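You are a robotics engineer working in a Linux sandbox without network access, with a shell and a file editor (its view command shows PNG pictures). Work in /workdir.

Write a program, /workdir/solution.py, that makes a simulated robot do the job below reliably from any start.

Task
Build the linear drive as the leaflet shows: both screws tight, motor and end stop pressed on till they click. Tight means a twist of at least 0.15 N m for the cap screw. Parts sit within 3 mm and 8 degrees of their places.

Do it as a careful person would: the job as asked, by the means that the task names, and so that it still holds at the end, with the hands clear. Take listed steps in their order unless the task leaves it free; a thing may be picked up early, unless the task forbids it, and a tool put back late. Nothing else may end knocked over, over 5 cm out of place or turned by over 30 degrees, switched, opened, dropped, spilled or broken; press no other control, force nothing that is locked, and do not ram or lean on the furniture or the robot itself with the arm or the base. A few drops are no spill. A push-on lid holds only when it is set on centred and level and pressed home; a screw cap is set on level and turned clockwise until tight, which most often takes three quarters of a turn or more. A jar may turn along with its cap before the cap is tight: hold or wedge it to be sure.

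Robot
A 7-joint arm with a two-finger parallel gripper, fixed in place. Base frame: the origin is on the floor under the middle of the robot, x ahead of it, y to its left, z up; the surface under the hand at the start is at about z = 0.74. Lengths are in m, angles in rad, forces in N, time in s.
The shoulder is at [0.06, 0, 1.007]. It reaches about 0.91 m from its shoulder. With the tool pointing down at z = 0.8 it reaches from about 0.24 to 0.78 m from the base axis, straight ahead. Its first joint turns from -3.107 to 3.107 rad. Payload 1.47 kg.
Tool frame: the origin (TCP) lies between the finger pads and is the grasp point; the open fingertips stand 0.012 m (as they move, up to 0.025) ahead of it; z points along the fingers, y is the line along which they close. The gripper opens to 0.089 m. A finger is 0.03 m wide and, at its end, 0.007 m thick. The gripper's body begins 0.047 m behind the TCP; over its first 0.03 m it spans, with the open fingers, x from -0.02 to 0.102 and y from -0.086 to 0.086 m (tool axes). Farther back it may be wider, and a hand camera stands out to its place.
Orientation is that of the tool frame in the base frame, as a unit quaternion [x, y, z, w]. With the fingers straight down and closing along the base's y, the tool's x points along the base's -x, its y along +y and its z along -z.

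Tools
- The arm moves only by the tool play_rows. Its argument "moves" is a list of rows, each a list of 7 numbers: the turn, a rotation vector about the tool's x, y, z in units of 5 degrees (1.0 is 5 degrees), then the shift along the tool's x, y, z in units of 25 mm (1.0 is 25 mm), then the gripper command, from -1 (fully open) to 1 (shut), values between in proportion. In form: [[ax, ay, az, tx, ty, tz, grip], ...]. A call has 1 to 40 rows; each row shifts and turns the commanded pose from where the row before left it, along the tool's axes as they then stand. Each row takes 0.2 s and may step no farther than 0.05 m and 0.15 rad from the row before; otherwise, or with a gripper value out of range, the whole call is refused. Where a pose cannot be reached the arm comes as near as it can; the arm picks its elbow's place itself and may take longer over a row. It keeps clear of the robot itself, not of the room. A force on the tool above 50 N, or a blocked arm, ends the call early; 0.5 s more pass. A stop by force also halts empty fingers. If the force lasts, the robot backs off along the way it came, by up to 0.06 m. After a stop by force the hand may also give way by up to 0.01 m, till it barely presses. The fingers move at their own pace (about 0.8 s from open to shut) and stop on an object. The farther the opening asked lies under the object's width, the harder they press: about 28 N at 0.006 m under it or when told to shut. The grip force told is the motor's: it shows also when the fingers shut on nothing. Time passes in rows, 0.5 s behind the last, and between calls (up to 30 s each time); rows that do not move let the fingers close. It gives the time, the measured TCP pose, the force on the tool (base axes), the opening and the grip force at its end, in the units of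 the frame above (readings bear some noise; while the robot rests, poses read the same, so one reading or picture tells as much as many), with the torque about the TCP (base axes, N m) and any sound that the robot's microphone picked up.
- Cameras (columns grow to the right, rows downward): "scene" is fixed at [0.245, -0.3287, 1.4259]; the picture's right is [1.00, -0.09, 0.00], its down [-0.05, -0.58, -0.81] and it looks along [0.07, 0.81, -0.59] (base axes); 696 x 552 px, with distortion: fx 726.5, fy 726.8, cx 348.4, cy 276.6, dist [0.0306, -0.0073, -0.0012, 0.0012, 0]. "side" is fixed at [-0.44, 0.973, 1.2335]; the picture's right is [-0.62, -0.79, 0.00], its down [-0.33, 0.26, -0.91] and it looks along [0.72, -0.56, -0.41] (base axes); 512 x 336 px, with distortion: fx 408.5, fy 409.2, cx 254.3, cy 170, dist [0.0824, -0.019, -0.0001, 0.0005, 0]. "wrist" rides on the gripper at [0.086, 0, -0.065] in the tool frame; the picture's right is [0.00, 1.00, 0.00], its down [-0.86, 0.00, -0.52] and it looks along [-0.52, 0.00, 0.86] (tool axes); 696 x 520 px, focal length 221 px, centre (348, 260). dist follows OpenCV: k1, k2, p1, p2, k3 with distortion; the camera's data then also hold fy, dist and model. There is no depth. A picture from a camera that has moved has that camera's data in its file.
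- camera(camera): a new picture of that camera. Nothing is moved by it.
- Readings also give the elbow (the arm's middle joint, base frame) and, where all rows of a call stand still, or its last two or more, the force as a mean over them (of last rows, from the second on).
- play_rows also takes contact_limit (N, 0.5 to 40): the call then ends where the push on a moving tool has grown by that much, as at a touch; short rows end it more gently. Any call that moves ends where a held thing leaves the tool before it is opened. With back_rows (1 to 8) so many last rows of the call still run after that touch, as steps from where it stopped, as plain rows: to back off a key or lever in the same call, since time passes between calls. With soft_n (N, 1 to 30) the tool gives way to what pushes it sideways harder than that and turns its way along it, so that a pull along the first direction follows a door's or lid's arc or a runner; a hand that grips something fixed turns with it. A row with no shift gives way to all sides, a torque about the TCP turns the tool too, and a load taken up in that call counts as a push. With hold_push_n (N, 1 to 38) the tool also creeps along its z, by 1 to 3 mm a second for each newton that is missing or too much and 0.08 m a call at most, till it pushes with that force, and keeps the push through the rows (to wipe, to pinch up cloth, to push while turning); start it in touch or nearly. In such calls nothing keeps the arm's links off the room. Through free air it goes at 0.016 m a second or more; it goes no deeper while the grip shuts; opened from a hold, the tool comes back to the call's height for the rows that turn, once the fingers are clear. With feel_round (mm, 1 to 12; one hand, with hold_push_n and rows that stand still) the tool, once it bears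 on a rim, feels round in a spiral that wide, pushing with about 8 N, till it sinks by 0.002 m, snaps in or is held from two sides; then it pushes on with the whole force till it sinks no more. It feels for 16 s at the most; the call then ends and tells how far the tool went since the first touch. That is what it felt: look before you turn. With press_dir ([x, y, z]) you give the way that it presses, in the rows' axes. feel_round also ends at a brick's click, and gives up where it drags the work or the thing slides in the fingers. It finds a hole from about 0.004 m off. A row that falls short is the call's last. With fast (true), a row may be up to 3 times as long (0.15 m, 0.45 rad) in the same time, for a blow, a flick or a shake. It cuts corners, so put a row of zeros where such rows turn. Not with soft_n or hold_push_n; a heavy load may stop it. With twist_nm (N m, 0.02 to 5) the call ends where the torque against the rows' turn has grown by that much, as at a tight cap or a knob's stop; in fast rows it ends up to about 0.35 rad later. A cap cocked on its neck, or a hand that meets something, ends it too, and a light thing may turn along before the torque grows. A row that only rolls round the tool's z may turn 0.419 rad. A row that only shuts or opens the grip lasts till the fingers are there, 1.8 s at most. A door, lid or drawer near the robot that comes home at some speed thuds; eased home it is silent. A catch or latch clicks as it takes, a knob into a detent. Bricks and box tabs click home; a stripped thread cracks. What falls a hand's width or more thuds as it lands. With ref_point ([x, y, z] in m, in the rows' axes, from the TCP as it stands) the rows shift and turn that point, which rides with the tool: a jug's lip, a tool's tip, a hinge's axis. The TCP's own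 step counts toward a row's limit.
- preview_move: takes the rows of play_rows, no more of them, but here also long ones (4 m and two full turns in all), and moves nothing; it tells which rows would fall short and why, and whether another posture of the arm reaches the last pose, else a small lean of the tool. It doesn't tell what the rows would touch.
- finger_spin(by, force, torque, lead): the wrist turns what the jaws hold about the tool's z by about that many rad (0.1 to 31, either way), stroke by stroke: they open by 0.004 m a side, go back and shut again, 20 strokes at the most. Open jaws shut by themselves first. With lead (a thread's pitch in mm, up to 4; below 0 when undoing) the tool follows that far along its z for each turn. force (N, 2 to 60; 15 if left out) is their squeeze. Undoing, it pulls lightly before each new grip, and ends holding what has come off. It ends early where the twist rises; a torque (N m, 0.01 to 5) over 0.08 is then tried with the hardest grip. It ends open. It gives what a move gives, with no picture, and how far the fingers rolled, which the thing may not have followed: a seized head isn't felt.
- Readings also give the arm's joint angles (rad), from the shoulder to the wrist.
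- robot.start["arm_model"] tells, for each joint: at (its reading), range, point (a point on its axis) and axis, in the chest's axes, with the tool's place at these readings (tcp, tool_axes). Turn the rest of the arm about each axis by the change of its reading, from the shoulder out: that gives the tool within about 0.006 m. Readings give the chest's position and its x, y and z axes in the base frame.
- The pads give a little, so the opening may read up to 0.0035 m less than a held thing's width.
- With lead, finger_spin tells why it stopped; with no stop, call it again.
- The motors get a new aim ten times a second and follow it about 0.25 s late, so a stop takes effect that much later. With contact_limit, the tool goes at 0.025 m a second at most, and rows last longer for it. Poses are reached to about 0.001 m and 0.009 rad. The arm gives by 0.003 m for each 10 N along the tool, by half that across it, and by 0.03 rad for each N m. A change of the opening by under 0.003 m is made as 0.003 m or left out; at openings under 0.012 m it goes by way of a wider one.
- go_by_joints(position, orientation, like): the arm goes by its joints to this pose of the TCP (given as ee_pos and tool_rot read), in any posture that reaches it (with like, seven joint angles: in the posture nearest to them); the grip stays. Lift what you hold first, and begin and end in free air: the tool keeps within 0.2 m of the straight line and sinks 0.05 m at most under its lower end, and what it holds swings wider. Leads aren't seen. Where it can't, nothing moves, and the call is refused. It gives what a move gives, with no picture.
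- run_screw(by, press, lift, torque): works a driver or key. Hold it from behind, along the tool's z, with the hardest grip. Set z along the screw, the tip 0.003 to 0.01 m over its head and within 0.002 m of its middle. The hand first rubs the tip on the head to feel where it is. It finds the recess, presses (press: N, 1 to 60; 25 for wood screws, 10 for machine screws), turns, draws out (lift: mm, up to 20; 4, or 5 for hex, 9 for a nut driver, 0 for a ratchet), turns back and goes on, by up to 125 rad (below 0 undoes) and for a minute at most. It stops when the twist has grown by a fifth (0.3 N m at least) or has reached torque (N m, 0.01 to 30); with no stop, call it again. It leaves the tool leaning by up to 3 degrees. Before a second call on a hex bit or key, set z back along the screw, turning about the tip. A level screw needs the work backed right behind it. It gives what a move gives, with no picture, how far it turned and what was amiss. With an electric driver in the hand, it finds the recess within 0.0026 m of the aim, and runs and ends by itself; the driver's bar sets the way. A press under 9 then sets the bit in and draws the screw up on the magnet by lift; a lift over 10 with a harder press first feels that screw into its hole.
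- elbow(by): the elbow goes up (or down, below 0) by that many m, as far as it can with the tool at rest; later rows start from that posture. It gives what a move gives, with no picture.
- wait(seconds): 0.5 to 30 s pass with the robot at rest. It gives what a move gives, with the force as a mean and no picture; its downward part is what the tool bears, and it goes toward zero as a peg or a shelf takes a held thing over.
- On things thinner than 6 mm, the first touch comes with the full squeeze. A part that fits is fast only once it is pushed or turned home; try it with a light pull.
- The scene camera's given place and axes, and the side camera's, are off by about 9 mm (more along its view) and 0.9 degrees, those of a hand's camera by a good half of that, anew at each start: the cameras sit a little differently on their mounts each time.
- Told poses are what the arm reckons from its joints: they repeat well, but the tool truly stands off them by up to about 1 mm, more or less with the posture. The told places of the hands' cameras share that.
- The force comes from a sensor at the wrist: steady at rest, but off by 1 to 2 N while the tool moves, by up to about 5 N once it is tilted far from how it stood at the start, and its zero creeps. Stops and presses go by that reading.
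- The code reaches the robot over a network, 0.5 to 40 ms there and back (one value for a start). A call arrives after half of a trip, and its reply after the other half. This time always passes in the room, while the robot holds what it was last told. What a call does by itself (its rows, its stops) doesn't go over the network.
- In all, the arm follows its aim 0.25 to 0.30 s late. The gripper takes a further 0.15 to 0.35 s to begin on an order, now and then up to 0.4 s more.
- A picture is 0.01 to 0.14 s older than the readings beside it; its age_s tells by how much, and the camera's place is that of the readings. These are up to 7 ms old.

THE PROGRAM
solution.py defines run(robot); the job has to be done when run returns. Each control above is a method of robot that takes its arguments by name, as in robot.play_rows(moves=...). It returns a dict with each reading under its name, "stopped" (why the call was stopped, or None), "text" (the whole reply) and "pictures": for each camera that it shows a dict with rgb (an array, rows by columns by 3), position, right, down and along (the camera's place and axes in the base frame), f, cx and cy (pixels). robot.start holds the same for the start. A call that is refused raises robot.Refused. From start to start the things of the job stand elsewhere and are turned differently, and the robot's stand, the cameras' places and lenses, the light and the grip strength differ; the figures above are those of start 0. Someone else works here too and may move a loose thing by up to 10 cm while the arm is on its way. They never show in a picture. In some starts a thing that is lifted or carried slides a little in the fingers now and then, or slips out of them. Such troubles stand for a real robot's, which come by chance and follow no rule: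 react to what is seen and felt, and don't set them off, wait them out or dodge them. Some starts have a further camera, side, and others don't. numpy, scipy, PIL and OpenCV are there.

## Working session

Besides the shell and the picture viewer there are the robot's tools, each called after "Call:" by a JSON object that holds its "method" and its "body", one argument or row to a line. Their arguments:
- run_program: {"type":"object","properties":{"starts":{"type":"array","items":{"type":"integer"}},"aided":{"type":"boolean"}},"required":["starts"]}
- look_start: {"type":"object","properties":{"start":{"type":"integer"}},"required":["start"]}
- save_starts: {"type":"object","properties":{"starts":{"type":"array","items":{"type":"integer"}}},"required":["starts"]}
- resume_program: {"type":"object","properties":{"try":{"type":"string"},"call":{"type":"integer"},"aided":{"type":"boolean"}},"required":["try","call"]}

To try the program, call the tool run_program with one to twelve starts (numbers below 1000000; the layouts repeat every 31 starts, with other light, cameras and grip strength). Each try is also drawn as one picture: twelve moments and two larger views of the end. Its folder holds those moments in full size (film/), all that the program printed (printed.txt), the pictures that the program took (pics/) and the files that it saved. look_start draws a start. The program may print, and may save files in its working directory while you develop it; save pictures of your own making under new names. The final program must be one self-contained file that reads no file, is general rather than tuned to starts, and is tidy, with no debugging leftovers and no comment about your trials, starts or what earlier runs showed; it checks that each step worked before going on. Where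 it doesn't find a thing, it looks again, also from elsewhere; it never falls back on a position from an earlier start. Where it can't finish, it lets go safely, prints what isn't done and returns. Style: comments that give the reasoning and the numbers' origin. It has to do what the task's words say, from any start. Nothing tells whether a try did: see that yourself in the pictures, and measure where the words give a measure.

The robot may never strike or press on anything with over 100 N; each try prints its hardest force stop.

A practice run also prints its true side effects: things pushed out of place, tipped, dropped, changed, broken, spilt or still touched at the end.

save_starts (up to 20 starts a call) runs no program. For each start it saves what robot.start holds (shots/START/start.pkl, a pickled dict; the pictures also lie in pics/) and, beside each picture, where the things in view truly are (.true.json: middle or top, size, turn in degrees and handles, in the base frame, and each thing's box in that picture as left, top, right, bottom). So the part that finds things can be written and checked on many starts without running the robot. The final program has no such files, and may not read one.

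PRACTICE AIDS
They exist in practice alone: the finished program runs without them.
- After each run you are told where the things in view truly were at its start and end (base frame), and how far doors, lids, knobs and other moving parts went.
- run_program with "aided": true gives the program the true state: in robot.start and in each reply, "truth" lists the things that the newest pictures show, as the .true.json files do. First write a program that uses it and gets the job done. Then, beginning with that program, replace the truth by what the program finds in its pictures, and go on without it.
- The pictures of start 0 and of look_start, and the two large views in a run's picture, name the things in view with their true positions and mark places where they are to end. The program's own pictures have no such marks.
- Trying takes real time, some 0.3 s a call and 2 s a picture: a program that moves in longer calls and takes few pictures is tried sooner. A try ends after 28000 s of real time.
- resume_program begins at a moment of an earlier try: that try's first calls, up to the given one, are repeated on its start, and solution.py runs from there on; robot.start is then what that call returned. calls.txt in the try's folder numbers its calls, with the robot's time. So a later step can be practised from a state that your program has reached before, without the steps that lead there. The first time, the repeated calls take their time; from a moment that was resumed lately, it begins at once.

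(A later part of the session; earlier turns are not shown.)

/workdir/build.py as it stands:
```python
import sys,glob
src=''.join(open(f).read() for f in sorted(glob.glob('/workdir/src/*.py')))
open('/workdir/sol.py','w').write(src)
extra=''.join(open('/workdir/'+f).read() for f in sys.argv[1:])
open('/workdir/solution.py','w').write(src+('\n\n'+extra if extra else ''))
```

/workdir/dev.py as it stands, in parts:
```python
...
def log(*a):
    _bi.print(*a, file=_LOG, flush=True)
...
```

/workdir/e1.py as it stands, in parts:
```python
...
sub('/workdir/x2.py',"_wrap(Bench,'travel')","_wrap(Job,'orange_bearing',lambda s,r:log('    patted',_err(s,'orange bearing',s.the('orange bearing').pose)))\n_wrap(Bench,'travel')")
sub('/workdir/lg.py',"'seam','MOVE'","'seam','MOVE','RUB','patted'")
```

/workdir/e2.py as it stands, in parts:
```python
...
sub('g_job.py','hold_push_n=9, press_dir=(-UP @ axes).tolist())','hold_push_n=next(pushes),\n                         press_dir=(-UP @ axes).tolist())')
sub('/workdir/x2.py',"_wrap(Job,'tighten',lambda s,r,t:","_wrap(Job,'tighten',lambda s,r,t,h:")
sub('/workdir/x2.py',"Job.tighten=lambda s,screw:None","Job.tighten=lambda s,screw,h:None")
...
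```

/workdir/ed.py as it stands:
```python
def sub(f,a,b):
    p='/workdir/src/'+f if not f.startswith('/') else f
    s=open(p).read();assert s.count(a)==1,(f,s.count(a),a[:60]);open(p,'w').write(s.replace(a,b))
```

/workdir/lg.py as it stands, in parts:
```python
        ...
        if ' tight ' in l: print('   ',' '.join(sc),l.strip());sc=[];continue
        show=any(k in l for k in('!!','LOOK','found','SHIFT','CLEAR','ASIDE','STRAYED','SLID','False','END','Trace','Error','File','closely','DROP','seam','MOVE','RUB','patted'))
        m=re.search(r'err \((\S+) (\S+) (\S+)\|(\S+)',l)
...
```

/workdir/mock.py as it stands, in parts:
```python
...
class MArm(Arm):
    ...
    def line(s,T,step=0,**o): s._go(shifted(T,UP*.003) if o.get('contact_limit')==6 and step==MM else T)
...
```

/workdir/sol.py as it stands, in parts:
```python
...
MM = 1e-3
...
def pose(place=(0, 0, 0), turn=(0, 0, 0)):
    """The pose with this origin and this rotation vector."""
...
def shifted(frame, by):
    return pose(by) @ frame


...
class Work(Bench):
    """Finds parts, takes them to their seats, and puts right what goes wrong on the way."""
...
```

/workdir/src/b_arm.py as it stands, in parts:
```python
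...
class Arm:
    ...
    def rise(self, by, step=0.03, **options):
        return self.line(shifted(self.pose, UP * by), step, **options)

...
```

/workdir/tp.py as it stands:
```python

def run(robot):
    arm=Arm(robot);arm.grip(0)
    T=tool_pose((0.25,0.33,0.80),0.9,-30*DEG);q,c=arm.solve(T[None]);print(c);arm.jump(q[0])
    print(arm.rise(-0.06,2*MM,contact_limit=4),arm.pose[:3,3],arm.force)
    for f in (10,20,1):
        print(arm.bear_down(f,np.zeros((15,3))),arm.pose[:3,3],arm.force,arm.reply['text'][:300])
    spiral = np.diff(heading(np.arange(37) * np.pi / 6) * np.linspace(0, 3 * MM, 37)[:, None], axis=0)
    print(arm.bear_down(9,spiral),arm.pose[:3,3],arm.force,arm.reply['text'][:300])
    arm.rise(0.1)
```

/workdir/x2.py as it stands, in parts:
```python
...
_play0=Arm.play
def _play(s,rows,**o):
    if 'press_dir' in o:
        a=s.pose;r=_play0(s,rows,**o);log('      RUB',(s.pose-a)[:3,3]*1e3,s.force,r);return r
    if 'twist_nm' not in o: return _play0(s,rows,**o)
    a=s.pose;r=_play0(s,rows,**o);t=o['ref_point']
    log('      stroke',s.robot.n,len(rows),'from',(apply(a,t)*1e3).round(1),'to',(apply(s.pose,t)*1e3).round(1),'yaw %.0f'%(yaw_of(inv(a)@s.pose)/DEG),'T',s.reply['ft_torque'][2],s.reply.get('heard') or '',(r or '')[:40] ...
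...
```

View /workdir/start0/pics/000_scene.png

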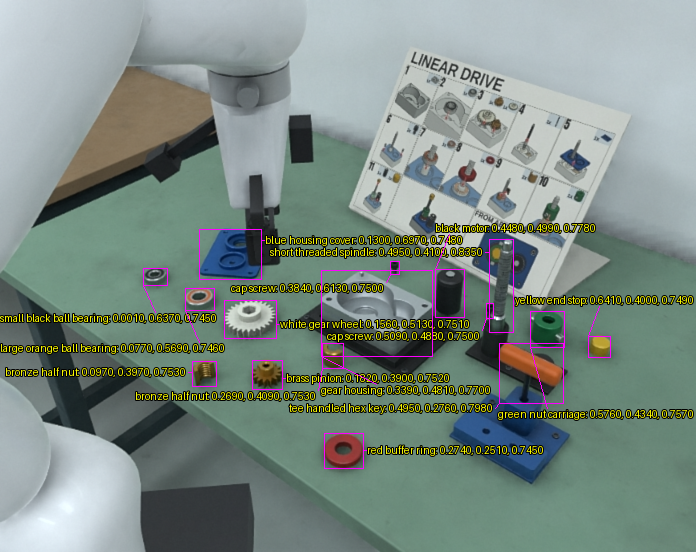

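```bash
cd /workdir && sed -i 's/tool_pose((0.25,0.33,0.80),0.9,-30\*DEG)/tool_pose((0.33,0.32,0.81),2.4,30*DEG)/' tp.py && python build.py tp.py
```

```text
(no output)
```

Call:
{"method": "run_program", "body": {
  "starts": [0],
  "aided": true
}}

```text
start 0: the program ran to its end; ended at 29 s after 8 calls; force stops 0; side effects: none; picture: runs/037_start0/film.png
truly, at the start (base frame, m): small black ball bearing middle [0.001, 0.637, 0.745], turned -68.0 degrees; white gear wheel middle [0.156, 0.513, 0.751], turned -1.0 degrees; brass pinion middle [0.182, 0.39, 0.752], turned -76.0 degrees; short threaded spindle middle [0.495, 0.41, 0.835], turned -45.0 degrees; blue housing cover middle [0.13, 0.697, 0.748], turned -103.0 degrees; large orange ball bearing middle [0.077, 0.569, 0.746], turned -134.0 degrees; red buffer ring middle [0.274, 0.251, 0.745], turned 35.0 degrees; bronze half nut middle [0.097, 0.397, 0.753], turned 125.0 degrees; bronze half nut middle [0.269, 0.409, 0.753], turned -129.0 degrees; green nut carriage middle [0.576, 0.434, 0.757], turned -151.0 degrees; cap screw middle [0.384, 0.613, 0.75], turned 138.0 degrees; cap screw middle [0.509, 0.488, 0.75], turned -147.0 degrees; yellow end stop middle [0.641, 0.4, 0.749], turned -142.0 degrees; black motor middle [0.448, 0.499, 0.778], turned 179.0 degrees; gear housing middle [0.339, 0.481, 0.77], turned -45.0 degrees; tee handled hex key middle [0.495, 0.276, 0.798], turned -45.0 degrees
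truly, at the end (base frame, m): small black ball bearing middle [0.001, 0.637, 0.745], turned -68.0 degrees; white gear wheel middle [0.156, 0.513, 0.751], turned -1.0 degrees; brass pinion middle [0.182, 0.39, 0.752], turned -76.0 degrees; short threaded spindle middle [0.495, 0.41, 0.835], turned -45.0 degrees; blue housing cover middle [0.13, 0.697, 0.748], turned -103.0 degrees; large orange ball bearing middle [0.077, 0.569, 0.746], turned -134.0 degrees; red buffer ring middle [0.274, 0.251, 0.745], turned 35.0 degrees; bronze half nut middle [0.097, 0.397, 0.753], turned 125.0 degrees; bronze half nut middle [0.269, 0.409, 0.753], turned -129.0 degrees; green nut carriage middle [0.576, 0.434, 0.757], turned -151.0 degrees; cap screw middle [0.384, 0.613, 0.75], turned 138.0 degrees; cap screw middle [0.509, 0.488, 0.75], turned -147.0 degrees; yellow end stop middle [0.641, 0.4, 0.749], turned -142.0 degrees; black motor middle [0.448, 0.499, 0.778], turned 179.0 degrees; tee handled hex key middle [0.495, 0.276, 0.798], turned -45.0 degrees; gear housing middle [0.339, 0.481, 0.77], turned -45.0 degrees
[0.00510855]
stopped in row 23: the force on the tool changed by as much as was asked; the commanded pose now lies on the row's line, as far along as the tool got [0.3309 0.3196 0.7685] [0.  0.3 0.4]
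None [0.3309 0.3196 0.7684] [-2.81 -2.36 10.07] time_s: 12.3
ee_pos: [0.3309, 0.3196, 0.7684]
tool_rot: [0.348, 0.9, 0.094, -0.244]
ft_force: [-3.0, -2.4, 10.3]
mean force: [-2.81, -2.36, 10.07]
ft_torque: [-0.11, 0.08, 0.01]
gripper_width: 0.0
finger_force: 20.7
joint angles: [0.62, 0.304, 0.047, 2.332, 0.775, 0.766, -2.375]
elbow: [0.17, 0.0819
None [0.3309 0.3196 0.7684] [-5.7  -4.8  19.73] time_s: 15.8
ee_pos: [0.3309, 0.3196, 0.7684]
tool_rot: [0.348, 0.9, 0.094, -0.244]
ft_force: [-5.9, -4.9, 20.6]
mean force: [-5.7, -4.8, 19.73]
ft_torque: [-0.19, 0.18, 0.0]
gripper_width: 0.0
finger_force: 20.0
joint angles: [0.618, 0.305, 0.047, 2.33, 0.773, 0.768, -2.375]
elbow: [0.1707, 0.082, 
None [0.3304 0.3195 0.7685] [-0.23 -0.04  1.73] time_s: 19.4
ee_pos: [0.3304, 0.3195, 0.7685]
tool_rot: [0.349, 0.9, 0.094, -0.243]
ft_force: [0.2, 0.2, 0.2]
mean force: [-0.23, -0.04, 1.73]
ft_torque: [-0.04, 0.03, 0.03]
gripper_width: 0.0
finger_force: 20.5
joint angles: [0.616, 0.3, 0.051, 2.335, 0.775, 0.763, -2.375]
elbow: [0.1699, 0.0811, 1
None [0.3312 0.3204 0.7685] [-5.  -1.2 10.4] time_s: 27.1
ee_pos: [0.3312, 0.3204, 0.7685]
tool_rot: [0.348, 0.9, 0.094, -0.244]
ft_force: [-5.0, -1.2, 10.4]
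ft_torque: [0.02, 0.17, -0.03]
gripper_width: 0.0
finger_force: 19.6
joint angles: [0.609, 0.307, 0.058, 2.328, 0.768, 0.768, -2.372]
elbow: [0.1721, 0.082, 1.2711]
joints allow a turn ab
```

```bash
cd /workdir && cat > xf.py <<'E'
# ---- forced branches (dev only)
_S=int(_os.getcwd().split('start')[1].split('_')[0]) if 'runs' in _os.getcwd() else -1
if _S in (160,164,170):
    _inst=Work.install
    def _inst2(s,name,seat,choices,midway=None,finish=None):
        if name=='motor': log('   FORCED no press in fingers');finish=None
        return _inst(s,name,seat,choices,midway,finish)
    Work.install=_inst2
if _S in (161,165,171):
    _ins=Work.insert
    def _ins2(s,seat,place):
        _ins(s,seat,place)
        if s.held.name=='orange bearing':
            log('   FORCED orange aside');s.arm.rise(5*MM,MM);s.arm.line(shifted(s.arm.pose,s.arm.pose[:3,1]*1.5*MM),contact_limit=6)
    Work.insert=_ins2
E
python - <<'E'
from ed import sub
sub('/workdir/x2.py',"a=s.pose;r=_play0(s,rows,**o);log('      RUB',(s.pose-a)[:3,3]*1e3,s.force,r);return r","a=s.pose;r=_play0(s,rows,**o);log('      RUB' if len(rows)>20 else '      press',o['hold_push_n'],((s.pose-a)[:3,3]*1e3).round(1),s.force,s.reply.get('heard'),r);return r")
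sub('/workdir/lg.py',"'RUB','patted'","'RUB','patted','FORCED'")
E
python build.py && timeout 560 python mock.py "[0,7,11,22]"; python build.py dev.py x2.py xf.py
```

```text
0 | 46s 
7 >cove:0.9 >scre:1.8 >scre:1.2 | 90s 
11 >scre:1.9 >scre:1.4 | 54s 
22 >cove:1.3 | 80s 
```

Call:
{"method": "run_program", "body": {
  "starts": [160,161,162,163,164,165,166,168,170,171,172,173],
  "aided": true
}}

```text
start 160: the program ran to its end; ended at 2398 s after 1189 calls; force stops 0; side effects: none; picture: runs/038_start160/film.png
truly, at the start (base frame, m): small black ball bearing middle [0.195, 0.421, 0.745], turned 169.0 degrees; white gear wheel middle [0.102, 0.611, 0.751], turned -170.0 degrees; brass pinion middle [0.294, 0.373, 0.752], turned -26.0 degrees; short threaded spindle middle [0.495, 0.41, 0.835], turned -45.0 degrees; blue housing cover middle [0.196, 0.721, 0.748], turned -34.0 degrees; large orange ball bearing middle [0.02, 0.494, 0.746], turned -145.0 degrees; red buffer ring middle [0.201, 0.325, 0.745], turned 35.0 degrees; bronze half nut middle [0.192, 0.505, 0.753], turned -89.0 degrees; bronze half nut middle [0.529, 0.143, 0.753], turned 123.0 degrees; green nut carriage middle [0.341, 0.229, 0.757], turned -118.0 degrees; cap screw middle [0.451, 0.544, 0.75], turned 34.0 degrees; cap screw middle [0.334, 0.322, 0.75], turned -46.0 degrees; yellow end stop middle [0.075, 0.445, 0.749], turned 82.0 degrees; black motor middle [0.366, 0.617, 0.778], turned 120.0 degrees; gear housing middle [0.339, 0.481, 0.77], turned -45.0 degrees
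truly, at the end (base frame, m): small black ball bearing middle [0.326, 0.496, 0.756], turned 140.0 degrees; white gear wheel middle [0.326, 0.496, 0.773], turned -174.0 degrees; brass pinion middle [0.363, 0.458, 0.774], turned -11.0 degrees; short threaded spindle middle [0.327, 0.496, 0.841], turned -55.0 degrees; blue housing cover middle [0.34, 0.482, 0.795], turned -45.0 degrees; large orange ball bearing middle [0.326, 0.496, 0.802], turned -143.0 degrees; red buffer ring middle [0.326, 0.495, 0.813], turned 65.0 degrees; bronze half nut middle [0.223, 0.376, 0.747], turned 170.0 degrees; bronze half nut middle [0.336, 0.504, 0.831], turned 41.0 degrees; green nut carriage middle [0.341, 0.229, 0.757], turned -118.0 degrees; cap screw middle [0.407, 0.466, 0.789], turned 23.0 degrees; cap screw middle [0.273, 0.495, 0.789], turned -18.0 degrees; yellow end stop middle [0.075, 0.445, 0.749], turned 82.0 degrees; black motor middle [0.366, 0.617, 0.778], turned 120.0 degrees; gear housing middle [0.34, 0.481, 0.77], turned -45.0 degrees; tee handled hex key middle [0.495, 0.276, 0.798], turned -45.0 degrees
Trying again: a part has slipped out of the fingers.
Trying again: the fingers did not close on the cover.
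Trying again: the fingers met something on their way to the cover.
Trying again: the key has slid in the fingers or misses the screw, which is not tight.
Trying again: the key has slid in the fingers or misses the screw, which is not tight.
Trying again: a part has slipped out of the fingers.
Trying again: the hand has no room for the half nut.
Trying again: the hand has no room for the half nut.
Trying again: the hand has no room for the half nut.
Trying again: the hand has no room for the half nut.
Trying again: the hand has no room for the half nut.
Trying again: the hand has no room for the half nut.
Trying again: the hand has no room for the half nut.
Trying again: the hand has no room for the half nut.
Trying again: the hand has no room for the half nut.
Trying again: the hand has no room for the half nut.
Trying again: the hand has no room for the half nut.
Trying again: the hand has no room for the half nut.
Trying again: the hand has no room for the half nut.
Trying again: the hand has no room for the half nut.
Trying again: the hand has no room for the half nut.
Stopped: the hand has no room for the half nut. Not done: the half nuts, the carriage, the motor, the end stop.

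start 161: the program ran to its end; ended at 2005 s after 1152 calls; force stops 0; side effects: none; picture: runs/038_start161/film.png
truly, at the start (base frame, m): small black ball bearing middle [0.66, 0.055, 0.745], turned 94.0 degrees; white gear wheel middle [0.368, 0.334, 0.751], turned -16.0 degrees; brass pinion middle [0.371, 0.125, 0.752], turned -115.0 degrees; short threaded spindle middle [0.59, -0.16, 0.835], turned -90.0 degrees; blue housing cover middle [0.636, 0.249, 0.748], turned 174.0 degrees; large orange ball bearing middle [0.29, 0.152, 0.746], turned -169.0 degrees; red buffer ring middle [0.653, -0.028, 0.745], turned 14.0 degrees; bronze half nut middle [0.489, 0.172, 0.753], turned 177.0 degrees; bronze half nut middle [0.389, -0.086, 0.753], turned -14.0 degrees; green nut carriage middle [0.33, -0.201, 0.757], turned 126.0 degrees; cap screw middle [0.68, -0.33, 0.75], turned -89.0 degrees; cap screw middle [0.537, -0.157, 0.75], turned 8.0 degrees; yellow end stop middle [0.666, -0.153, 0.749], turned -32.0 degrees; black motor middle [0.664, 0.122, 0.778], turned -178.0 degrees; tee handled hex key middle [0.495, -0.255, 0.798], turned -90.0 degrees; gear housing middle [0.53, 0.0, 0.77], turned -90.0 degrees
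truly, at the end (base frame, m): small black ball bearing middle [0.53, 0.02, 0.756], turned 126.0 degrees; white gear wheel middle [0.53, 0.02, 0.773], turned -22.0 degrees; brass pinion middle [0.53, -0.033, 0.774], turned -157.0 degrees; short threaded spindle middle [0.531, 0.02, 0.842], turned -20.0 degrees; blue housing cover middle [0.53, 0.0, 0.795], turned -90.0 degrees; large orange ball bearing middle [0.53, 0.02, 0.802], turned -158.0 degrees; red buffer ring middle [0.53, 0.02, 0.813], turned -16.0 degrees; bronze half nut middle [0.538, 0.02, 0.831], turned -1.0 degrees; bronze half nut middle [0.522, 0.02, 0.831], turned 179.0 degrees; green nut carriage middle [0.53, 0.02, 0.835], turned 91.0 degrees; cap screw middle [0.493, 0.057, 0.789], turned -96.0 degrees; cap screw middle [0.567, -0.058, 0.789], turned -63.0 degrees; yellow end stop middle [0.532, 0.02, 0.929], turned 13.0 degrees; black motor middle [0.53, -0.033, 0.815], turned 137.0 degrees; gear housing middle [0.53, 0.0, 0.77], turned -90.0 degrees; tee handled hex key middle [0.494, -0.255, 0.798], turned -90.0 degrees
Trying again: the spindle is not where it was.
Trying again: the cover won't go home.
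Trying again: the key has slid in the fingers or misses the screw, which is not tight.
Trying again: the key has slid in the fingers or misses the screw, which is not tight.
Trying again: the key has slid in the fingers or misses the screw, which is not tight.
The linear drive is built.

start 162: the program ran to its end; ended at 1974 s after 1238 calls; force stops 0; side effects: none; picture: runs/038_start162/film.png
truly, at the start (base frame, m): small black ball bearing middle [0.317, 0.638, 0.745], turned -17.0 degrees; white gear wheel middle [-0.034, 0.713, 0.751], turned -97.0 degrees; brass pinion middle [0.285, 0.348, 0.752], turned 150.0 degrees; short threaded spindle middle [0.46, 0.445, 0.835], turned -45.0 degrees; blue housing cover middle [0.161, 0.746, 0.748], turned -39.0 degrees; large orange ball bearing middle [0.123, 0.461, 0.746], turned 112.0 degrees; red buffer ring middle [0.171, 0.56, 0.745], turned -43.0 degrees; bronze half nut middle [0.257, 0.403, 0.753], turned 1.0 degrees; bronze half nut middle [0.047, 0.463, 0.753], turned 136.0 degrees; green nut carriage middle [0.301, 0.268, 0.757], turned 118.0 degrees; cap screw middle [0.212, 0.378, 0.75], turned -176.0 degrees; cap screw middle [0.409, 0.467, 0.745], turned 170.0 degrees; yellow end stop middle [0.405, 0.196, 0.749], turned -76.0 degrees; black motor middle [0.57, 0.495, 0.778], turned -78.0 degrees; tee handled hex key middle [0.46, 0.311, 0.798], turned -45.0 degrees; gear housing middle [0.304, 0.516, 0.77], turned -45.0 degrees
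truly, at the end (base frame, m): small black ball bearing middle [0.29, 0.53, 0.756], turned 12.0 degrees; white gear wheel middle [0.29, 0.531, 0.773], turned -98.0 degrees; brass pinion middle [0.327, 0.493, 0.774], turned 178.0 degrees; short threaded spindle middle [0.29, 0.531, 0.841], turned -34.0 degrees; blue housing cover middle [0.304, 0.516, 0.795], turned -45.0 degrees; large orange ball bearing middle [0.29, 0.531, 0.802], turned 111.0 degrees; red buffer ring middle [0.29, 0.531, 0.813], turned -43.0 degrees; bronze half nut middle [0.295, 0.537, 0.831], turned 46.0 degrees; bronze half nut middle [0.285, 0.525, 0.831], turned -133.0 degrees; green nut carriage middle [0.29, 0.532, 0.835], turned 134.0 degrees; cap screw middle [0.371, 0.501, 0.789], turned 144.0 degrees; cap screw middle [0.238, 0.531, 0.789], turned -111.0 degrees; yellow end stop middle [0.29, 0.531, 0.928], turned -92.0 degrees; black motor middle [0.327, 0.493, 0.815], turned -36.0 degrees; gear housing middle [0.304, 0.516, 0.77], turned -45.0 degrees; tee handled hex key middle [0.458, 0.313, 0.798], turned -45.0 degrees
Trying again: the spindle won't go home.
Trying again: the spindle won't go home.
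The linear drive is built.

start 163: the program ran to its end; ended at 1662 s after 979 calls; force stops 0; side effects: none; picture: runs/038_start163/film.png
truly, at the start (base frame, m): small black ball bearing middle [0.157, 0.512, 0.745], turned -108.0 degrees; white gear wheel middle [0.067, 0.581, 0.751], turned 103.0 degrees; brass pinion middle [0.363, 0.289, 0.752], turned -47.0 degrees; short threaded spindle middle [0.53, 0.375, 0.835], turned -45.0 degrees; blue housing cover middle [0.275, 0.637, 0.748], turned 107.0 degrees; large orange ball bearing middle [0.129, 0.43, 0.746], turned 76.0 degrees; red buffer ring middle [0.4, 0.169, 0.745], turned 9.0 degrees; bronze half nut middle [0.271, 0.389, 0.753], turned -22.0 degrees; bronze half nut middle [0.488, 0.318, 0.753], turned -97.0 degrees; green nut carriage middle [0.268, 0.312, 0.757], turned 55.0 degrees; cap screw middle [0.453, 0.12, 0.75], turned -44.0 degrees; cap screw middle [0.677, 0.178, 0.75], turned 137.0 degrees; yellow end stop middle [0.474, 0.038, 0.749], turned 154.0 degrees; black motor middle [0.443, 0.361, 0.778], turned 107.0 degrees; gear housing middle [0.375, 0.445, 0.77], turned -45.0 degrees
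truly, at the end (base frame, m): small black ball bearing middle [0.361, 0.46, 0.756], turned -123.0 degrees; white gear wheel middle [0.361, 0.46, 0.773], turned 64.0 degrees; brass pinion middle [0.398, 0.423, 0.774], turned -43.0 degrees; short threaded spindle middle [0.36, 0.461, 0.841], turned -52.0 degrees; blue housing cover middle [0.375, 0.446, 0.795], turned -45.0 degrees; large orange ball bearing middle [0.361, 0.461, 0.802], turned 100.0 degrees; red buffer ring middle [0.361, 0.461, 0.813], turned 68.0 degrees; bronze half nut middle [0.366, 0.466, 0.831], turned 46.0 degrees; bronze half nut middle [0.355, 0.455, 0.831], turned -134.0 degrees; green nut carriage middle [0.361, 0.461, 0.835], turned 135.0 degrees; cap screw middle [0.308, 0.46, 0.789], turned 12.0 degrees; cap screw middle [0.442, 0.431, 0.789], turned 127.0 degrees; yellow end stop middle [0.36, 0.461, 0.928], turned -116.0 degrees; black motor middle [0.398, 0.423, 0.815], turned 119.0 degrees; gear housing middle [0.375, 0.446, 0.77], turned -45.0 degrees; tee handled hex key middle [0.53, 0.24, 0.798], turned -45.0 degrees
Trying again: the fingers did not close on the orange bearing.
Trying again: the fingers did not close on the half nut.
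The linear drive is built.

start 164: the program ran to its end; ended at 1487 s after 888 calls; force stops 0; side effects: none; picture: runs/038_start164/film.png
truly, at the start (base frame, m): small black ball bearing middle [0.005, 0.576, 0.745], turned -107.0 degrees; white gear wheel middle [0.09, 0.624, 0.751], turned -148.0 degrees; brass pinion middle [0.287, 0.287, 0.752], turned -178.0 degrees; short threaded spindle middle [0.495, 0.41, 0.835], turned -45.0 degrees; blue housing cover middle [0.193, 0.728, 0.748], turned -51.0 degrees; large orange ball bearing middle [0.141, 0.508, 0.746], turned 126.0 degrees; red buffer ring middle [0.356, 0.61, 0.745], turned -161.0 degrees; bronze half nut middle [0.179, 0.321, 0.753], turned -59.0 degrees; bronze half nut middle [0.201, 0.538, 0.753], turned 171.0 degrees; green nut carriage middle [0.382, 0.144, 0.757], turned 177.0 degrees; cap screw middle [0.145, 0.386, 0.75], turned -67.0 degrees; cap screw middle [0.675, 0.368, 0.75], turned -112.0 degrees; yellow end stop middle [0.25, 0.422, 0.749], turned 74.0 degrees; black motor middle [0.595, 0.413, 0.778], turned -2.0 degrees; gear housing middle [0.339, 0.481, 0.77], turned -45.0 degrees
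truly, at the end (base frame, m): small black ball bearing middle [0.325, 0.495, 0.756], turned -123.0 degrees; white gear wheel middle [0.325, 0.495, 0.773], turned 151.0 degrees; brass pinion middle [0.363, 0.457, 0.774], turned 168.0 degrees; short threaded spindle middle [0.325, 0.496, 0.842], turned -29.0 degrees; blue housing cover middle [0.339, 0.481, 0.795], turned -46.0 degrees; large orange ball bearing middle [0.325, 0.496, 0.802], turned 127.0 degrees; red buffer ring middle [0.325, 0.496, 0.813], turned -130.0 degrees; bronze half nut middle [0.33, 0.501, 0.831], turned 45.0 degrees; bronze half nut middle [0.32, 0.49, 0.831], turned -133.0 degrees; green nut carriage middle [0.325, 0.496, 0.835], turned 134.0 degrees; cap screw middle [0.407, 0.466, 0.789], turned -105.0 degrees; cap screw middle [0.273, 0.496, 0.789], turned -128.0 degrees; yellow end stop middle [0.325, 0.498, 0.929], turned 104.0 degrees; black motor middle [0.363, 0.458, 0.815], turned 11.0 degrees; gear housing middle [0.339, 0.481, 0.77], turned -45.0 degrees; tee handled hex key middle [0.494, 0.276, 0.798], turned -45.0 degrees
Trying again: the gear has been moved.
Trying again: the motor has not clicked.
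The linear drive is built.

start 165: the program ran to its end; ended at 1499 s after 879 calls; force stops 0; side effects: none; picture: runs/038_start165/film.png
truly, at the start (base frame, m): small black ball bearing middle [0.268, 0.376, 0.745], turned -62.0 degrees; white gear wheel middle [0.122, 0.537, 0.751], turned 111.0 degrees; brass pinion middle [0.116, 0.388, 0.752], turned 155.0 degrees; short threaded spindle middle [0.53, 0.375, 0.835], turned -45.0 degrees; blue housing cover middle [0.24, 0.686, 0.748], turned 146.0 degrees; large orange ball bearing middle [0.187, 0.359, 0.746], turned -76.0 degrees; red buffer ring middle [0.0, 0.594, 0.745], turned -46.0 degrees; bronze half nut middle [0.45, 0.122, 0.753], turned 138.0 degrees; bronze half nut middle [0.535, 0.545, 0.753], turned 45.0 degrees; green nut carriage middle [0.216, 0.447, 0.757], turned -124.0 degrees; cap screw middle [0.349, 0.208, 0.75], turned -23.0 degrees; cap screw middle [0.424, 0.189, 0.75], turned 4.0 degrees; yellow end stop middle [0.321, 0.245, 0.749], turned 39.0 degrees; black motor middle [0.426, 0.32, 0.778], turned -82.0 degrees; tee handled hex key middle [0.53, 0.24, 0.798], turned -45.0 degrees; gear housing middle [0.375, 0.445, 0.77], turned -45.0 degrees
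truly, at the end (base frame, m): small black ball bearing middle [0.361, 0.46, 0.756], turned -76.0 degrees; white gear wheel middle [0.361, 0.46, 0.773], turned 101.0 degrees; brass pinion middle [0.398, 0.423, 0.774], turned 111.0 degrees; short threaded spindle middle [0.361, 0.461, 0.842], turned -19.0 degrees; blue housing cover middle [0.375, 0.446, 0.795], turned -45.0 degrees; large orange ball bearing middle [0.361, 0.46, 0.802], turned -62.0 degrees; red buffer ring middle [0.361, 0.46, 0.813], turned -92.0 degrees; bronze half nut middle [0.367, 0.465, 0.831], turned 42.0 degrees; bronze half nut middle [0.355, 0.455, 0.831], turned -136.0 degrees; green nut carriage middle [0.361, 0.46, 0.835], turned 135.0 degrees; cap screw middle [0.308, 0.46, 0.789], turned 10.0 degrees; cap screw middle [0.442, 0.431, 0.789], turned 30.0 degrees; yellow end stop middle [0.362, 0.462, 0.929], turned 98.0 degrees; black motor middle [0.398, 0.423, 0.815], turned -83.0 degrees; gear housing middle [0.375, 0.446, 0.77], turned -45.0 degrees; tee handled hex key middle [0.531, 0.24, 0.798], turned -45.0 degrees
The linear drive is built.

start 166: the program ran to its end; ended at 1019 s after 558 calls; force stops 0; side effects: none; picture: runs/038_start166/film.png
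truly, at the start (base frame, m): small black ball bearing middle [0.287, 0.407, 0.745], turned -151.0 degrees; white gear wheel middle [0.187, 0.503, 0.751], turned 51.0 degrees; brass pinion middle [0.378, 0.399, 0.752], turned -90.0 degrees; short threaded spindle middle [0.601, 0.445, 0.835], turned -45.0 degrees; blue housing cover middle [0.239, 0.616, 0.748], turned 144.0 degrees; large orange ball bearing middle [0.078, 0.617, 0.746], turned -179.0 degrees; red buffer ring middle [0.497, 0.196, 0.745], turned -125.0 degrees; bronze half nut middle [0.44, 0.379, 0.753], turned -30.0 degrees; bronze half nut middle [0.532, 0.264, 0.753], turned -133.0 degrees; green nut carriage middle [0.419, 0.252, 0.757], turned 29.0 degrees; cap screw middle [0.598, 0.544, 0.75], turned -73.0 degrees; cap screw middle [0.67, 0.329, 0.746], turned -14.0 degrees; yellow end stop middle [0.65, 0.587, 0.749], turned 94.0 degrees; black motor middle [0.572, 0.143, 0.778], turned 7.0 degrees; tee handled hex key middle [0.601, 0.311, 0.798], turned -45.0 degrees; gear housing middle [0.445, 0.516, 0.77], turned -45.0 degrees
truly, at the end (base frame, m): small black ball bearing middle [0.432, 0.53, 0.756], turned -121.0 degrees; white gear wheel middle [0.432, 0.53, 0.773], turned 69.0 degrees; brass pinion middle [0.469, 0.493, 0.774], turned -104.0 degrees; short threaded spindle middle [0.432, 0.53, 0.841], turned -49.0 degrees; blue housing cover middle [0.446, 0.516, 0.795], turned -45.0 degrees; large orange ball bearing middle [0.078, 0.617, 0.746], turned -179.0 degrees; red buffer ring middle [0.497, 0.196, 0.745], turned -125.0 degrees; bronze half nut middle [0.44, 0.379, 0.753], turned -30.0 degrees; bronze half nut middle [0.532, 0.264, 0.753], turned -133.0 degrees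; green nut carriage middle [0.419, 0.252, 0.757], turned 29.0 degrees; cap screw middle [0.595, 0.607, 0.745], turned 76.0 degrees; cap screw middle [0.67, 0.329, 0.746], turned -14.0 degrees; yellow end stop middle [0.65, 0.587, 0.749], turned 94.0 degrees; black motor middle [0.572, 0.143, 0.778], turned 7.0 degrees; gear housing middle [0.445, 0.516, 0.77], turned -45.0 degrees; tee handled hex key middle [0.601, 0.311, 0.798], turned -45.0 degrees
Trying again: the screw has been moved.
Trying again: the hand has no room for the screw.
Trying again: the hand has no room for the screw.
Trying again: the hand has no room for the screw.
Trying again: the hand has no room for the screw.
Trying again: the hand has no room for the screw.
Trying again: the hand has no room for the screw.
Trying again: the hand has no room for the screw.
Trying again: the hand has no room for the screw.
Trying again: the hand has no room for the screw.
Trying again: the hand has no room for the screw.
Trying again: the hand has no room for the screw.
Trying again: the hand has no room for the screw.
Trying again: the hand has no room for the screw.
Trying again: the hand has no room for the screw.
Trying again: the hand has no room for the screw.
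Stopped: the hand has no room for the screw. Not done: setting in the screws, tightening the screws, the orange bearing, the ring, the half nuts, the carriage, the motor, the end stop.

start 168: the program ran to its end; ended at 1509 s after 896 calls; force stops 0; side effects: none; picture: runs/038_start168/film.png
truly, at the start (base frame, m): small black ball bearing middle [0.256, 0.337, 0.745], turned 15.0 degrees; white gear wheel middle [0.11, 0.597, 0.751], turned 133.0 degrees; brass pinion middle [0.036, 0.548, 0.752], turned -22.0 degrees; short threaded spindle middle [0.495, 0.481, 0.835], turned -45.0 degrees; blue housing cover middle [0.149, 0.74, 0.748], turned -63.0 degrees; large orange ball bearing middle [0.177, 0.457, 0.746], turned 138.0 degrees; red buffer ring middle [0.281, 0.44, 0.745], turned -88.0 degrees; bronze half nut middle [0.148, 0.499, 0.753], turned 149.0 degrees; bronze half nut middle [0.438, 0.668, 0.753], turned 50.0 degrees; green nut carriage middle [0.599, 0.362, 0.757], turned 32.0 degrees; cap screw middle [0.206, 0.358, 0.75], turned 2.0 degrees; cap screw middle [0.311, 0.388, 0.75], turned 50.0 degrees; yellow end stop middle [0.355, 0.395, 0.749], turned 51.0 degrees; black motor middle [0.449, 0.602, 0.778], turned 28.0 degrees; tee handled hex key middle [0.495, 0.346, 0.798], turned -45.0 degrees
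truly, at the end (base frame, m): small black ball bearing middle [0.325, 0.566, 0.756], turned 75.0 degrees; white gear wheel middle [0.325, 0.566, 0.773], turned 97.0 degrees; brass pinion middle [0.363, 0.528, 0.774], turned -38.0 degrees; short threaded spindle middle [0.326, 0.567, 0.841], turned -26.0 degrees; blue housing cover middle [0.339, 0.552, 0.795], turned -45.0 degrees; large orange ball bearing middle [0.325, 0.567, 0.802], turned 111.0 degrees; red buffer ring middle [0.325, 0.567, 0.813], turned -87.0 degrees; bronze half nut middle [0.331, 0.572, 0.831], turned 48.0 degrees; bronze half nut middle [0.321, 0.561, 0.831], turned -133.0 degrees; green nut carriage middle [0.326, 0.567, 0.835], turned -45.0 degrees; cap screw middle [0.273, 0.566, 0.789], turned 8.0 degrees; cap screw middle [0.407, 0.537, 0.789], turned 55.0 degrees; yellow end stop middle [0.326, 0.567, 0.929], turned 112.0 degrees; black motor middle [0.362, 0.529, 0.815], turned 43.0 degrees; gear housing middle [0.339, 0.552, 0.77], turned -45.0 degrees; tee handled hex key middle [0.495, 0.347, 0.798], turned -45.0 degrees
The linear drive is built.

start 170: the program ran to its end; ended at 1551 s after 902 calls; force stops 0; side effects: none; picture: runs/038_start170/film.png
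truly, at the start (base frame, m): small black ball bearing middle [0.154, 0.687, 0.745], turned 62.0 degrees; white gear wheel middle [0.183, 0.473, 0.751], turned -69.0 degrees; brass pinion middle [0.351, 0.212, 0.752], turned -136.0 degrees; short threaded spindle middle [0.53, 0.375, 0.835], turned -45.0 degrees; blue housing cover middle [0.316, 0.634, 0.748], turned -17.0 degrees; large orange ball bearing middle [0.293, 0.294, 0.746], turned 22.0 degrees; red buffer ring middle [0.087, 0.608, 0.745], turned 176.0 degrees; bronze half nut middle [0.214, 0.283, 0.753], turned -7.0 degrees; bronze half nut middle [0.442, 0.295, 0.753], turned 71.0 degrees; green nut carriage middle [0.509, 0.523, 0.757], turned -157.0 degrees; cap screw middle [0.566, 0.481, 0.75], turned 5.0 degrees; cap screw middle [0.369, 0.156, 0.75], turned 5.0 degrees; yellow end stop middle [0.46, 0.081, 0.749], turned -112.0 degrees; black motor middle [0.582, 0.272, 0.778], turned -95.0 degrees; tee handled hex key middle [0.53, 0.24, 0.798], turned -45.0 degrees
truly, at the end (base frame, m): small black ball bearing middle [0.361, 0.46, 0.756], turned 77.0 degrees; white gear wheel middle [0.361, 0.46, 0.773], turned -91.0 degrees; brass pinion middle [0.398, 0.422, 0.774], turned -148.0 degrees; short threaded spindle middle [0.361, 0.46, 0.841], turned -27.0 degrees; blue housing cover middle [0.375, 0.445, 0.795], turned -45.0 degrees; large orange ball bearing middle [0.361, 0.46, 0.802], turned 51.0 degrees; red buffer ring middle [0.361, 0.46, 0.813], turned 160.0 degrees; bronze half nut middle [0.356, 0.455, 0.831], turned -136.0 degrees; bronze half nut middle [0.367, 0.466, 0.831], turned 43.0 degrees; green nut carriage middle [0.361, 0.46, 0.835], turned -44.0 degrees;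 cap screw middle [0.309, 0.46, 0.789], turned -46.0 degrees; cap screw middle [0.442, 0.431, 0.789], turned -50.0 degrees; yellow end stop middle [0.361, 0.46, 0.928], turned -97.0 degrees; black motor middle [0.398, 0.422, 0.815], turned -110.0 degrees; gear housing middle [0.375, 0.446, 0.77], turned -45.0 degrees; tee handled hex key middle [0.53, 0.241, 0.798], turned -46.0 degrees
Trying again: the key has slid in the fingers or misses the screw, which is not tight.
Trying again: the key has slid in the fingers or misses the screw, which is not tight.
The linear drive is built.

start 171: the program ran to its end; ended at 2331 s after 1346 calls; force stops 0; side effects: none; picture: runs/038_start171/film.png
truly, at the start (base frame, m): small black ball bearing middle [0.286, 0.383, 0.745], turned -132.0 degrees; white gear wheel middle [0.179, 0.567, 0.751], turned -63.0 degrees; brass pinion middle [0.455, 0.601, 0.752], turned 114.0 degrees; short threaded spindle middle [0.566, 0.41, 0.835], turned -45.0 degrees; blue housing cover middle [0.314, 0.681, 0.748], turned -72.0 degrees; large orange ball bearing middle [0.05, 0.547, 0.746], turned -43.0 degrees; red buffer ring middle [0.154, 0.454, 0.745], turned -62.0 degrees; bronze half nut middle [0.399, 0.268, 0.753], turned -111.0 degrees; bronze half nut middle [0.318, 0.324, 0.753], turned 92.0 degrees; green nut carriage middle [0.517, 0.524, 0.757], turned -85.0 degrees; cap screw middle [0.246, 0.425, 0.75], turned -166.0 degrees; cap screw middle [0.453, 0.143, 0.75], turned -103.0 degrees; yellow end stop middle [0.493, 0.356, 0.749], turned -91.0 degrees; black motor middle [0.609, 0.551, 0.778], turned 28.0 degrees; gear housing middle [0.41, 0.481, 0.77], turned -45.0 degrees; tee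 handled hex key middle [0.566, 0.276, 0.798], turned -45.0 degrees
truly, at the end (base frame, m): small black ball bearing middle [0.396, 0.495, 0.756], turned -102.0 degrees; white gear wheel middle [0.396, 0.495, 0.774], turned -61.0 degrees; brass pinion middle [0.434, 0.458, 0.774], turned 158.0 degrees; short threaded spindle middle [0.396, 0.496, 0.841], turned 2.0 degrees; blue housing cover middle [0.41, 0.481, 0.795], turned -45.0 degrees; large orange ball bearing middle [0.396, 0.496, 0.802], turned -37.0 degrees; red buffer ring middle [0.396, 0.496, 0.813], turned -63.0 degrees; bronze half nut middle [0.402, 0.501, 0.831], turned 43.0 degrees; bronze half nut middle [0.391, 0.49, 0.831], turned -137.0 degrees; green nut carriage middle [0.397, 0.496, 0.835], turned -46.0 degrees; cap screw middle [0.477, 0.466, 0.789], turned -171.0 degrees; cap screw middle [0.344, 0.495, 0.789], turned -61.0 degrees; yellow end stop middle [0.396, 0.496, 0.928], turned -72.0 degrees; black motor middle [0.434, 0.458, 0.815], turned 74.0 degrees; gear housing middle [0.41, 0.481, 0.77], turned -45.0 degrees; tee handled hex key middle [0.566, 0.275, 0.798], turned 135.0 degrees
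Trying again: the key has slid in the fingers or misses the screw, which is not tight.
Trying again: the key has slid in the fingers or misses the screw, which is not tight.
Trying again: the key has slid in the fingers or misses the screw, which is not tight.
Trying again: the key has slid in the fingers or misses the screw, which is not tight.
Trying again: the key has slid in the fingers or misses the screw, which is not tight.
Trying again: a part has slipped out of the fingers.
Trying again: a part has slipped out of the fingers.
The linear drive is built.

start 172: the program ran to its end; ended at 2945 s after 1580 calls; force stops 0; side effects: none; picture: runs/038_start172/film.png
truly, at the start (base frame, m): small black ball bearing middle [0.587, 0.331, 0.745], turned -106.0 degrees; white gear wheel middle [0.383, 0.49, 0.751], turned -109.0 degrees; brass pinion middle [0.687, 0.194, 0.752], turned 49.0 degrees; short threaded spindle middle [0.59, 0.04, 0.835], turned -90.0 degrees; blue housing cover middle [0.634, 0.547, 0.748], turned -117.0 degrees; large orange ball bearing middle [0.659, 0.283, 0.746], turned -33.0 degrees; red buffer ring middle [0.357, -0.039, 0.745], turned -171.0 degrees; bronze half nut middle [0.645, 0.008, 0.753], turned 117.0 degrees; bronze half nut middle [0.379, 0.283, 0.753], turned 105.0 degrees; green nut carriage middle [0.417, 0.115, 0.757], turned -26.0 degrees; cap screw middle [0.679, 0.101, 0.75], turned 21.0 degrees; cap screw middle [0.647, 0.118, 0.75], turned 107.0 degrees; yellow end stop middle [0.669, -0.136, 0.749], turned 123.0 degrees; black motor middle [0.412, 0.194, 0.778], turned 147.0 degrees; gear housing middle [0.53, 0.2, 0.77], turned -90.0 degrees; tee handled hex key middle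 [0.495, -0.055, 0.798], turned -90.0 degrees
truly, at the end (base frame, m): small black ball bearing middle [0.53, 0.22, 0.756], turned -91.0 degrees; white gear wheel middle [0.53, 0.22, 0.773], turned -142.0 degrees; brass pinion middle [0.53, 0.167, 0.774], turned 83.0 degrees; short threaded spindle middle [0.53, 0.22, 0.841], turned -79.0 degrees; blue housing cover middle [0.53, 0.2, 0.795], turned -90.0 degrees; large orange ball bearing middle [0.53, 0.22, 0.802], turned -64.0 degrees; red buffer ring middle [0.53, 0.22, 0.813], turned -171.0 degrees; bronze half nut middle [0.522, 0.221, 0.831], turned 177.0 degrees; bronze half nut middle [0.538, 0.22, 0.831], turned -3.0 degrees; green nut carriage middle [0.53, 0.221, 0.835], turned -88.0 degrees; cap screw middle [0.567, 0.142, 0.789], turned 28.0 degrees; cap screw middle [0.493, 0.257, 0.789], turned -6.0 degrees; yellow end stop middle [0.53, 0.22, 0.928], turned -162.0 degrees; black motor middle [0.53, 0.167, 0.815], turned 114.0 degrees; gear housing middle [0.53, 0.2, 0.77], turned -90.0 degrees; tee handled hex key middle [0.495, -0.055, 0.798], turned -90.0 degrees
Trying again: a part has slipped out of the fingers.
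Trying again: the cover is not where it was.
Trying again: a part has slipped out of the fingers.
Trying again: a part has slipped out of the fingers.
Trying again: the key has slid in the fingers or misses the screw, which is not tight.
Trying again: the key has slid in the fingers or misses the screw, which is not tight.
Trying again: a part has slipped out of the fingers.
Trying again: the fingers did not close on the key.
Trying again: a part has slipped out of the fingers.
Trying again: the hand met something.
Trying again: the key has slid in the fingers or misses the screw, which is not tight.
Trying again: the key has slid in the fingers or misses the screw, which is not tight.
Trying again: the key has slid in the fingers or misses the screw, which is not tight.
Trying again: a part has slipped out of the fingers.
Trying again: a part has slipped out of the fingers.
The linear drive is built.

start 173: the program ran to its end; ended at 1446 s after 846 calls; force stops 0; side effects: none; picture: runs/038_start173/film.png
truly, at the start (base frame, m): small black ball bearing middle [0.35, 0.606, 0.745], turned -53.0 degrees; white gear wheel middle [-0.094, 0.675, 0.751], turned 139.0 degrees; brass pinion middle [0.197, 0.463, 0.752], turned -65.0 degrees; short threaded spindle middle [0.424, 0.481, 0.835], turned -45.0 degrees; blue housing cover middle [0.178, 0.752, 0.748], turned 160.0 degrees; large orange ball bearing middle [0.017, 0.684, 0.746], turned 14.0 degrees; red buffer ring middle [0.296, 0.4, 0.745], turned 171.0 degrees; bronze half nut middle [0.034, 0.469, 0.753], turned -150.0 degrees; bronze half nut middle [0.105, 0.402, 0.753], turned 59.0 degrees; green nut carriage middle [0.104, 0.529, 0.757], turned -179.0 degrees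; cap screw middle [0.554, 0.582, 0.75], turned 40.0 degrees; cap screw middle [0.498, 0.554, 0.75], turned 153.0 degrees; yellow end stop middle [0.55, 0.457, 0.749], turned 151.0 degrees; black motor middle [0.208, 0.321, 0.778], turned -134.0 degrees; tee handled hex key middle [0.424, 0.346, 0.798], turned -45.0 degrees; gear housing middle [0.269, 0.552, 0.77], turned -45.0 degrees
truly, at the end (base frame, m): small black ball bearing middle [0.254, 0.566, 0.756], turned -68.0 degrees; white gear wheel middle [0.255, 0.566, 0.773], turned 114.0 degrees; brass pinion middle [0.292, 0.529, 0.774], turned -71.0 degrees; short threaded spindle middle [0.255, 0.567, 0.842], turned -5.0 degrees; blue housing cover middle [0.269, 0.552, 0.795], turned -45.0 degrees; large orange ball bearing middle [0.255, 0.567, 0.802], turned -26.0 degrees; red buffer ring middle [0.255, 0.567, 0.813], turned -175.0 degrees; bronze half nut middle [0.25, 0.561, 0.831], turned -133.0 degrees; bronze half nut middle [0.26, 0.572, 0.831], turned 46.0 degrees; green nut carriage middle [0.255, 0.567, 0.835], turned 133.0 degrees; cap screw middle [0.202, 0.566, 0.789], turned 37.0 degrees; cap screw middle [0.336, 0.537, 0.789], turned 158.0 degrees; yellow end stop middle [0.256, 0.568, 0.929], turned 166.0 degrees; black motor middle [0.292, 0.529, 0.815], turned -89.0 degrees; gear housing middle [0.269, 0.552, 0.77], turned -45.0 degrees; tee handled hex key middle [0.425, 0.346, 0.798], turned -45.0 degrees
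Trying again: the orange bearing has been moved.
The linear drive is built.
```

```bash
cd /workdir; sed -n '/STEP .* the half nuts/,$p' runs/038_start160/log.txt | head -24 | cut -c1-200; echo; sed -n '/STEP .* setting in/,$p' runs/038_start166/log.txt | head -24 | cut -c1-200
```

```text
STEP 807 the half nuts
807 1416s INSTALL half nut
  807 1416s pick half nut [0.5305 0.142  0.753 ] w 30 lean -38 cost 0.3
   picked w 0.0300 F 28 err (0.1 -1.2 0.0|3 tilt 0/0) share 0.85
    829 1462s hold err (-0.4 -0.7 -0.3|4 tilt 0/0) 
    837 1476s inserted h 0.2 lean -38 guide (1.8 -0.5 -0.6|-0 tilt 0/0)
    inspect True 0.56 seat (-0.8 -0.6 0.0|4 tilt 0/0)
841 1484s INSTALL half nut
  841 1484s pick half nut [0.1934 0.5052 0.753 ] w 30 lean -30 cost 0.5
   picked w 0.0300 F 27 err (1.2 0.2 0.0|1 tilt 0/0) share 0.87
   !! 859 1514s travel Trouble('a part has slipped out of the fingers')
   860 1516s LOOK AGAIN half nut [0.2017 0.501  0.8283] lastfit 0.56 95 (8.7 -4.0 75.3|50 tilt 27/0)
   closely half nut 0.05 [0.2065 0.5113 0.7521]
   closely half nut 1.78 [0.224  0.3758 0.7482]
   894 1563s found half nut [0.224  0.3758 0.7482] (1.0 -0.2 1.2|-35 tilt 89/90)
  SHIFT half nut
  CLEAR WAY half nut
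   !! 894 1563s clear_way Trouble('the hand has no room for the half nut')
   894 1563s LOOK AGAIN half nut [0.224  0.3758 0.7482] lastfit 0.79 306 (1.0 -0.2 1.2|-35 tilt 89/90)
   closely half nut 1.74 [0.224  0.3759 0.7477]
   915 1615s found half nut [0.224  0.3759 0.7477] (1.0 -0.1 0.7|-142 tilt 90/90)
  SHIFT half nut
  CLEAR WAY half nut
   !! 915 1615s clear_way Trouble('the hand has no room for the half nut')

STEP 286 setting in the screws
286 462s INSTALL screw
  286 462s pick screw [0.5967 0.5438 0.7505] w 13 lean 30 cost 0.5
    STRAYED screw (1.7 -63.2 5.5|0 tilt 0/75)
   !! 292 474s pick Trouble('the screw has been moved')
   292 474s LOOK AGAIN screw [0.5967 0.5438 0.7505] lastfit 0.00 64 (1.7 -63.2 5.5|0 tilt 0/75)
   closely screw 0.04 [0.6139 0.551  0.7618]
   closely screw 1.60 [0.5942 0.6077 0.7435]
   326 516s found screw [0.5942 0.6077 0.7435] (-0.8 0.7 -1.5|0 tilt 85/75)
  SHIFT screw
  CLEAR WAY screw
   !! 326 516s clear_way Trouble('the hand has no room for the screw')
   326 516s LOOK AGAIN screw [0.5942 0.6077 0.7435] lastfit 0.54 219 (-0.8 0.7 -1.5|0 tilt 85/75)
   closely screw 1.60 [0.5942 0.6077 0.7431]
   342 554s found screw [0.5942 0.6077 0.7431] (-0.8 0.7 -1.9|0 tilt 85/75)
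  SHIFT screw
  CLEAR WAY screw
   !! 342 554s clear_way Trouble('the hand has no room for the screw')
   342 554s LOOK AGAIN screw [0.5942 0.6077 0.7431] lastfit 0.52 195 (-0.8 0.7 -1.9|0 tilt 85/75)
   closely screw 1.63 [0.5944 0.6077 0.7432]
   359 589s found screw [0.5944 0.6077 0.7432] (-0.6 0.7 -1.8|0 tilt 85/75)
  SHIFT screw
  CLEAR WAY screw
   !! 359 589s clear_way Trouble('the hand has no room for the screw')
```

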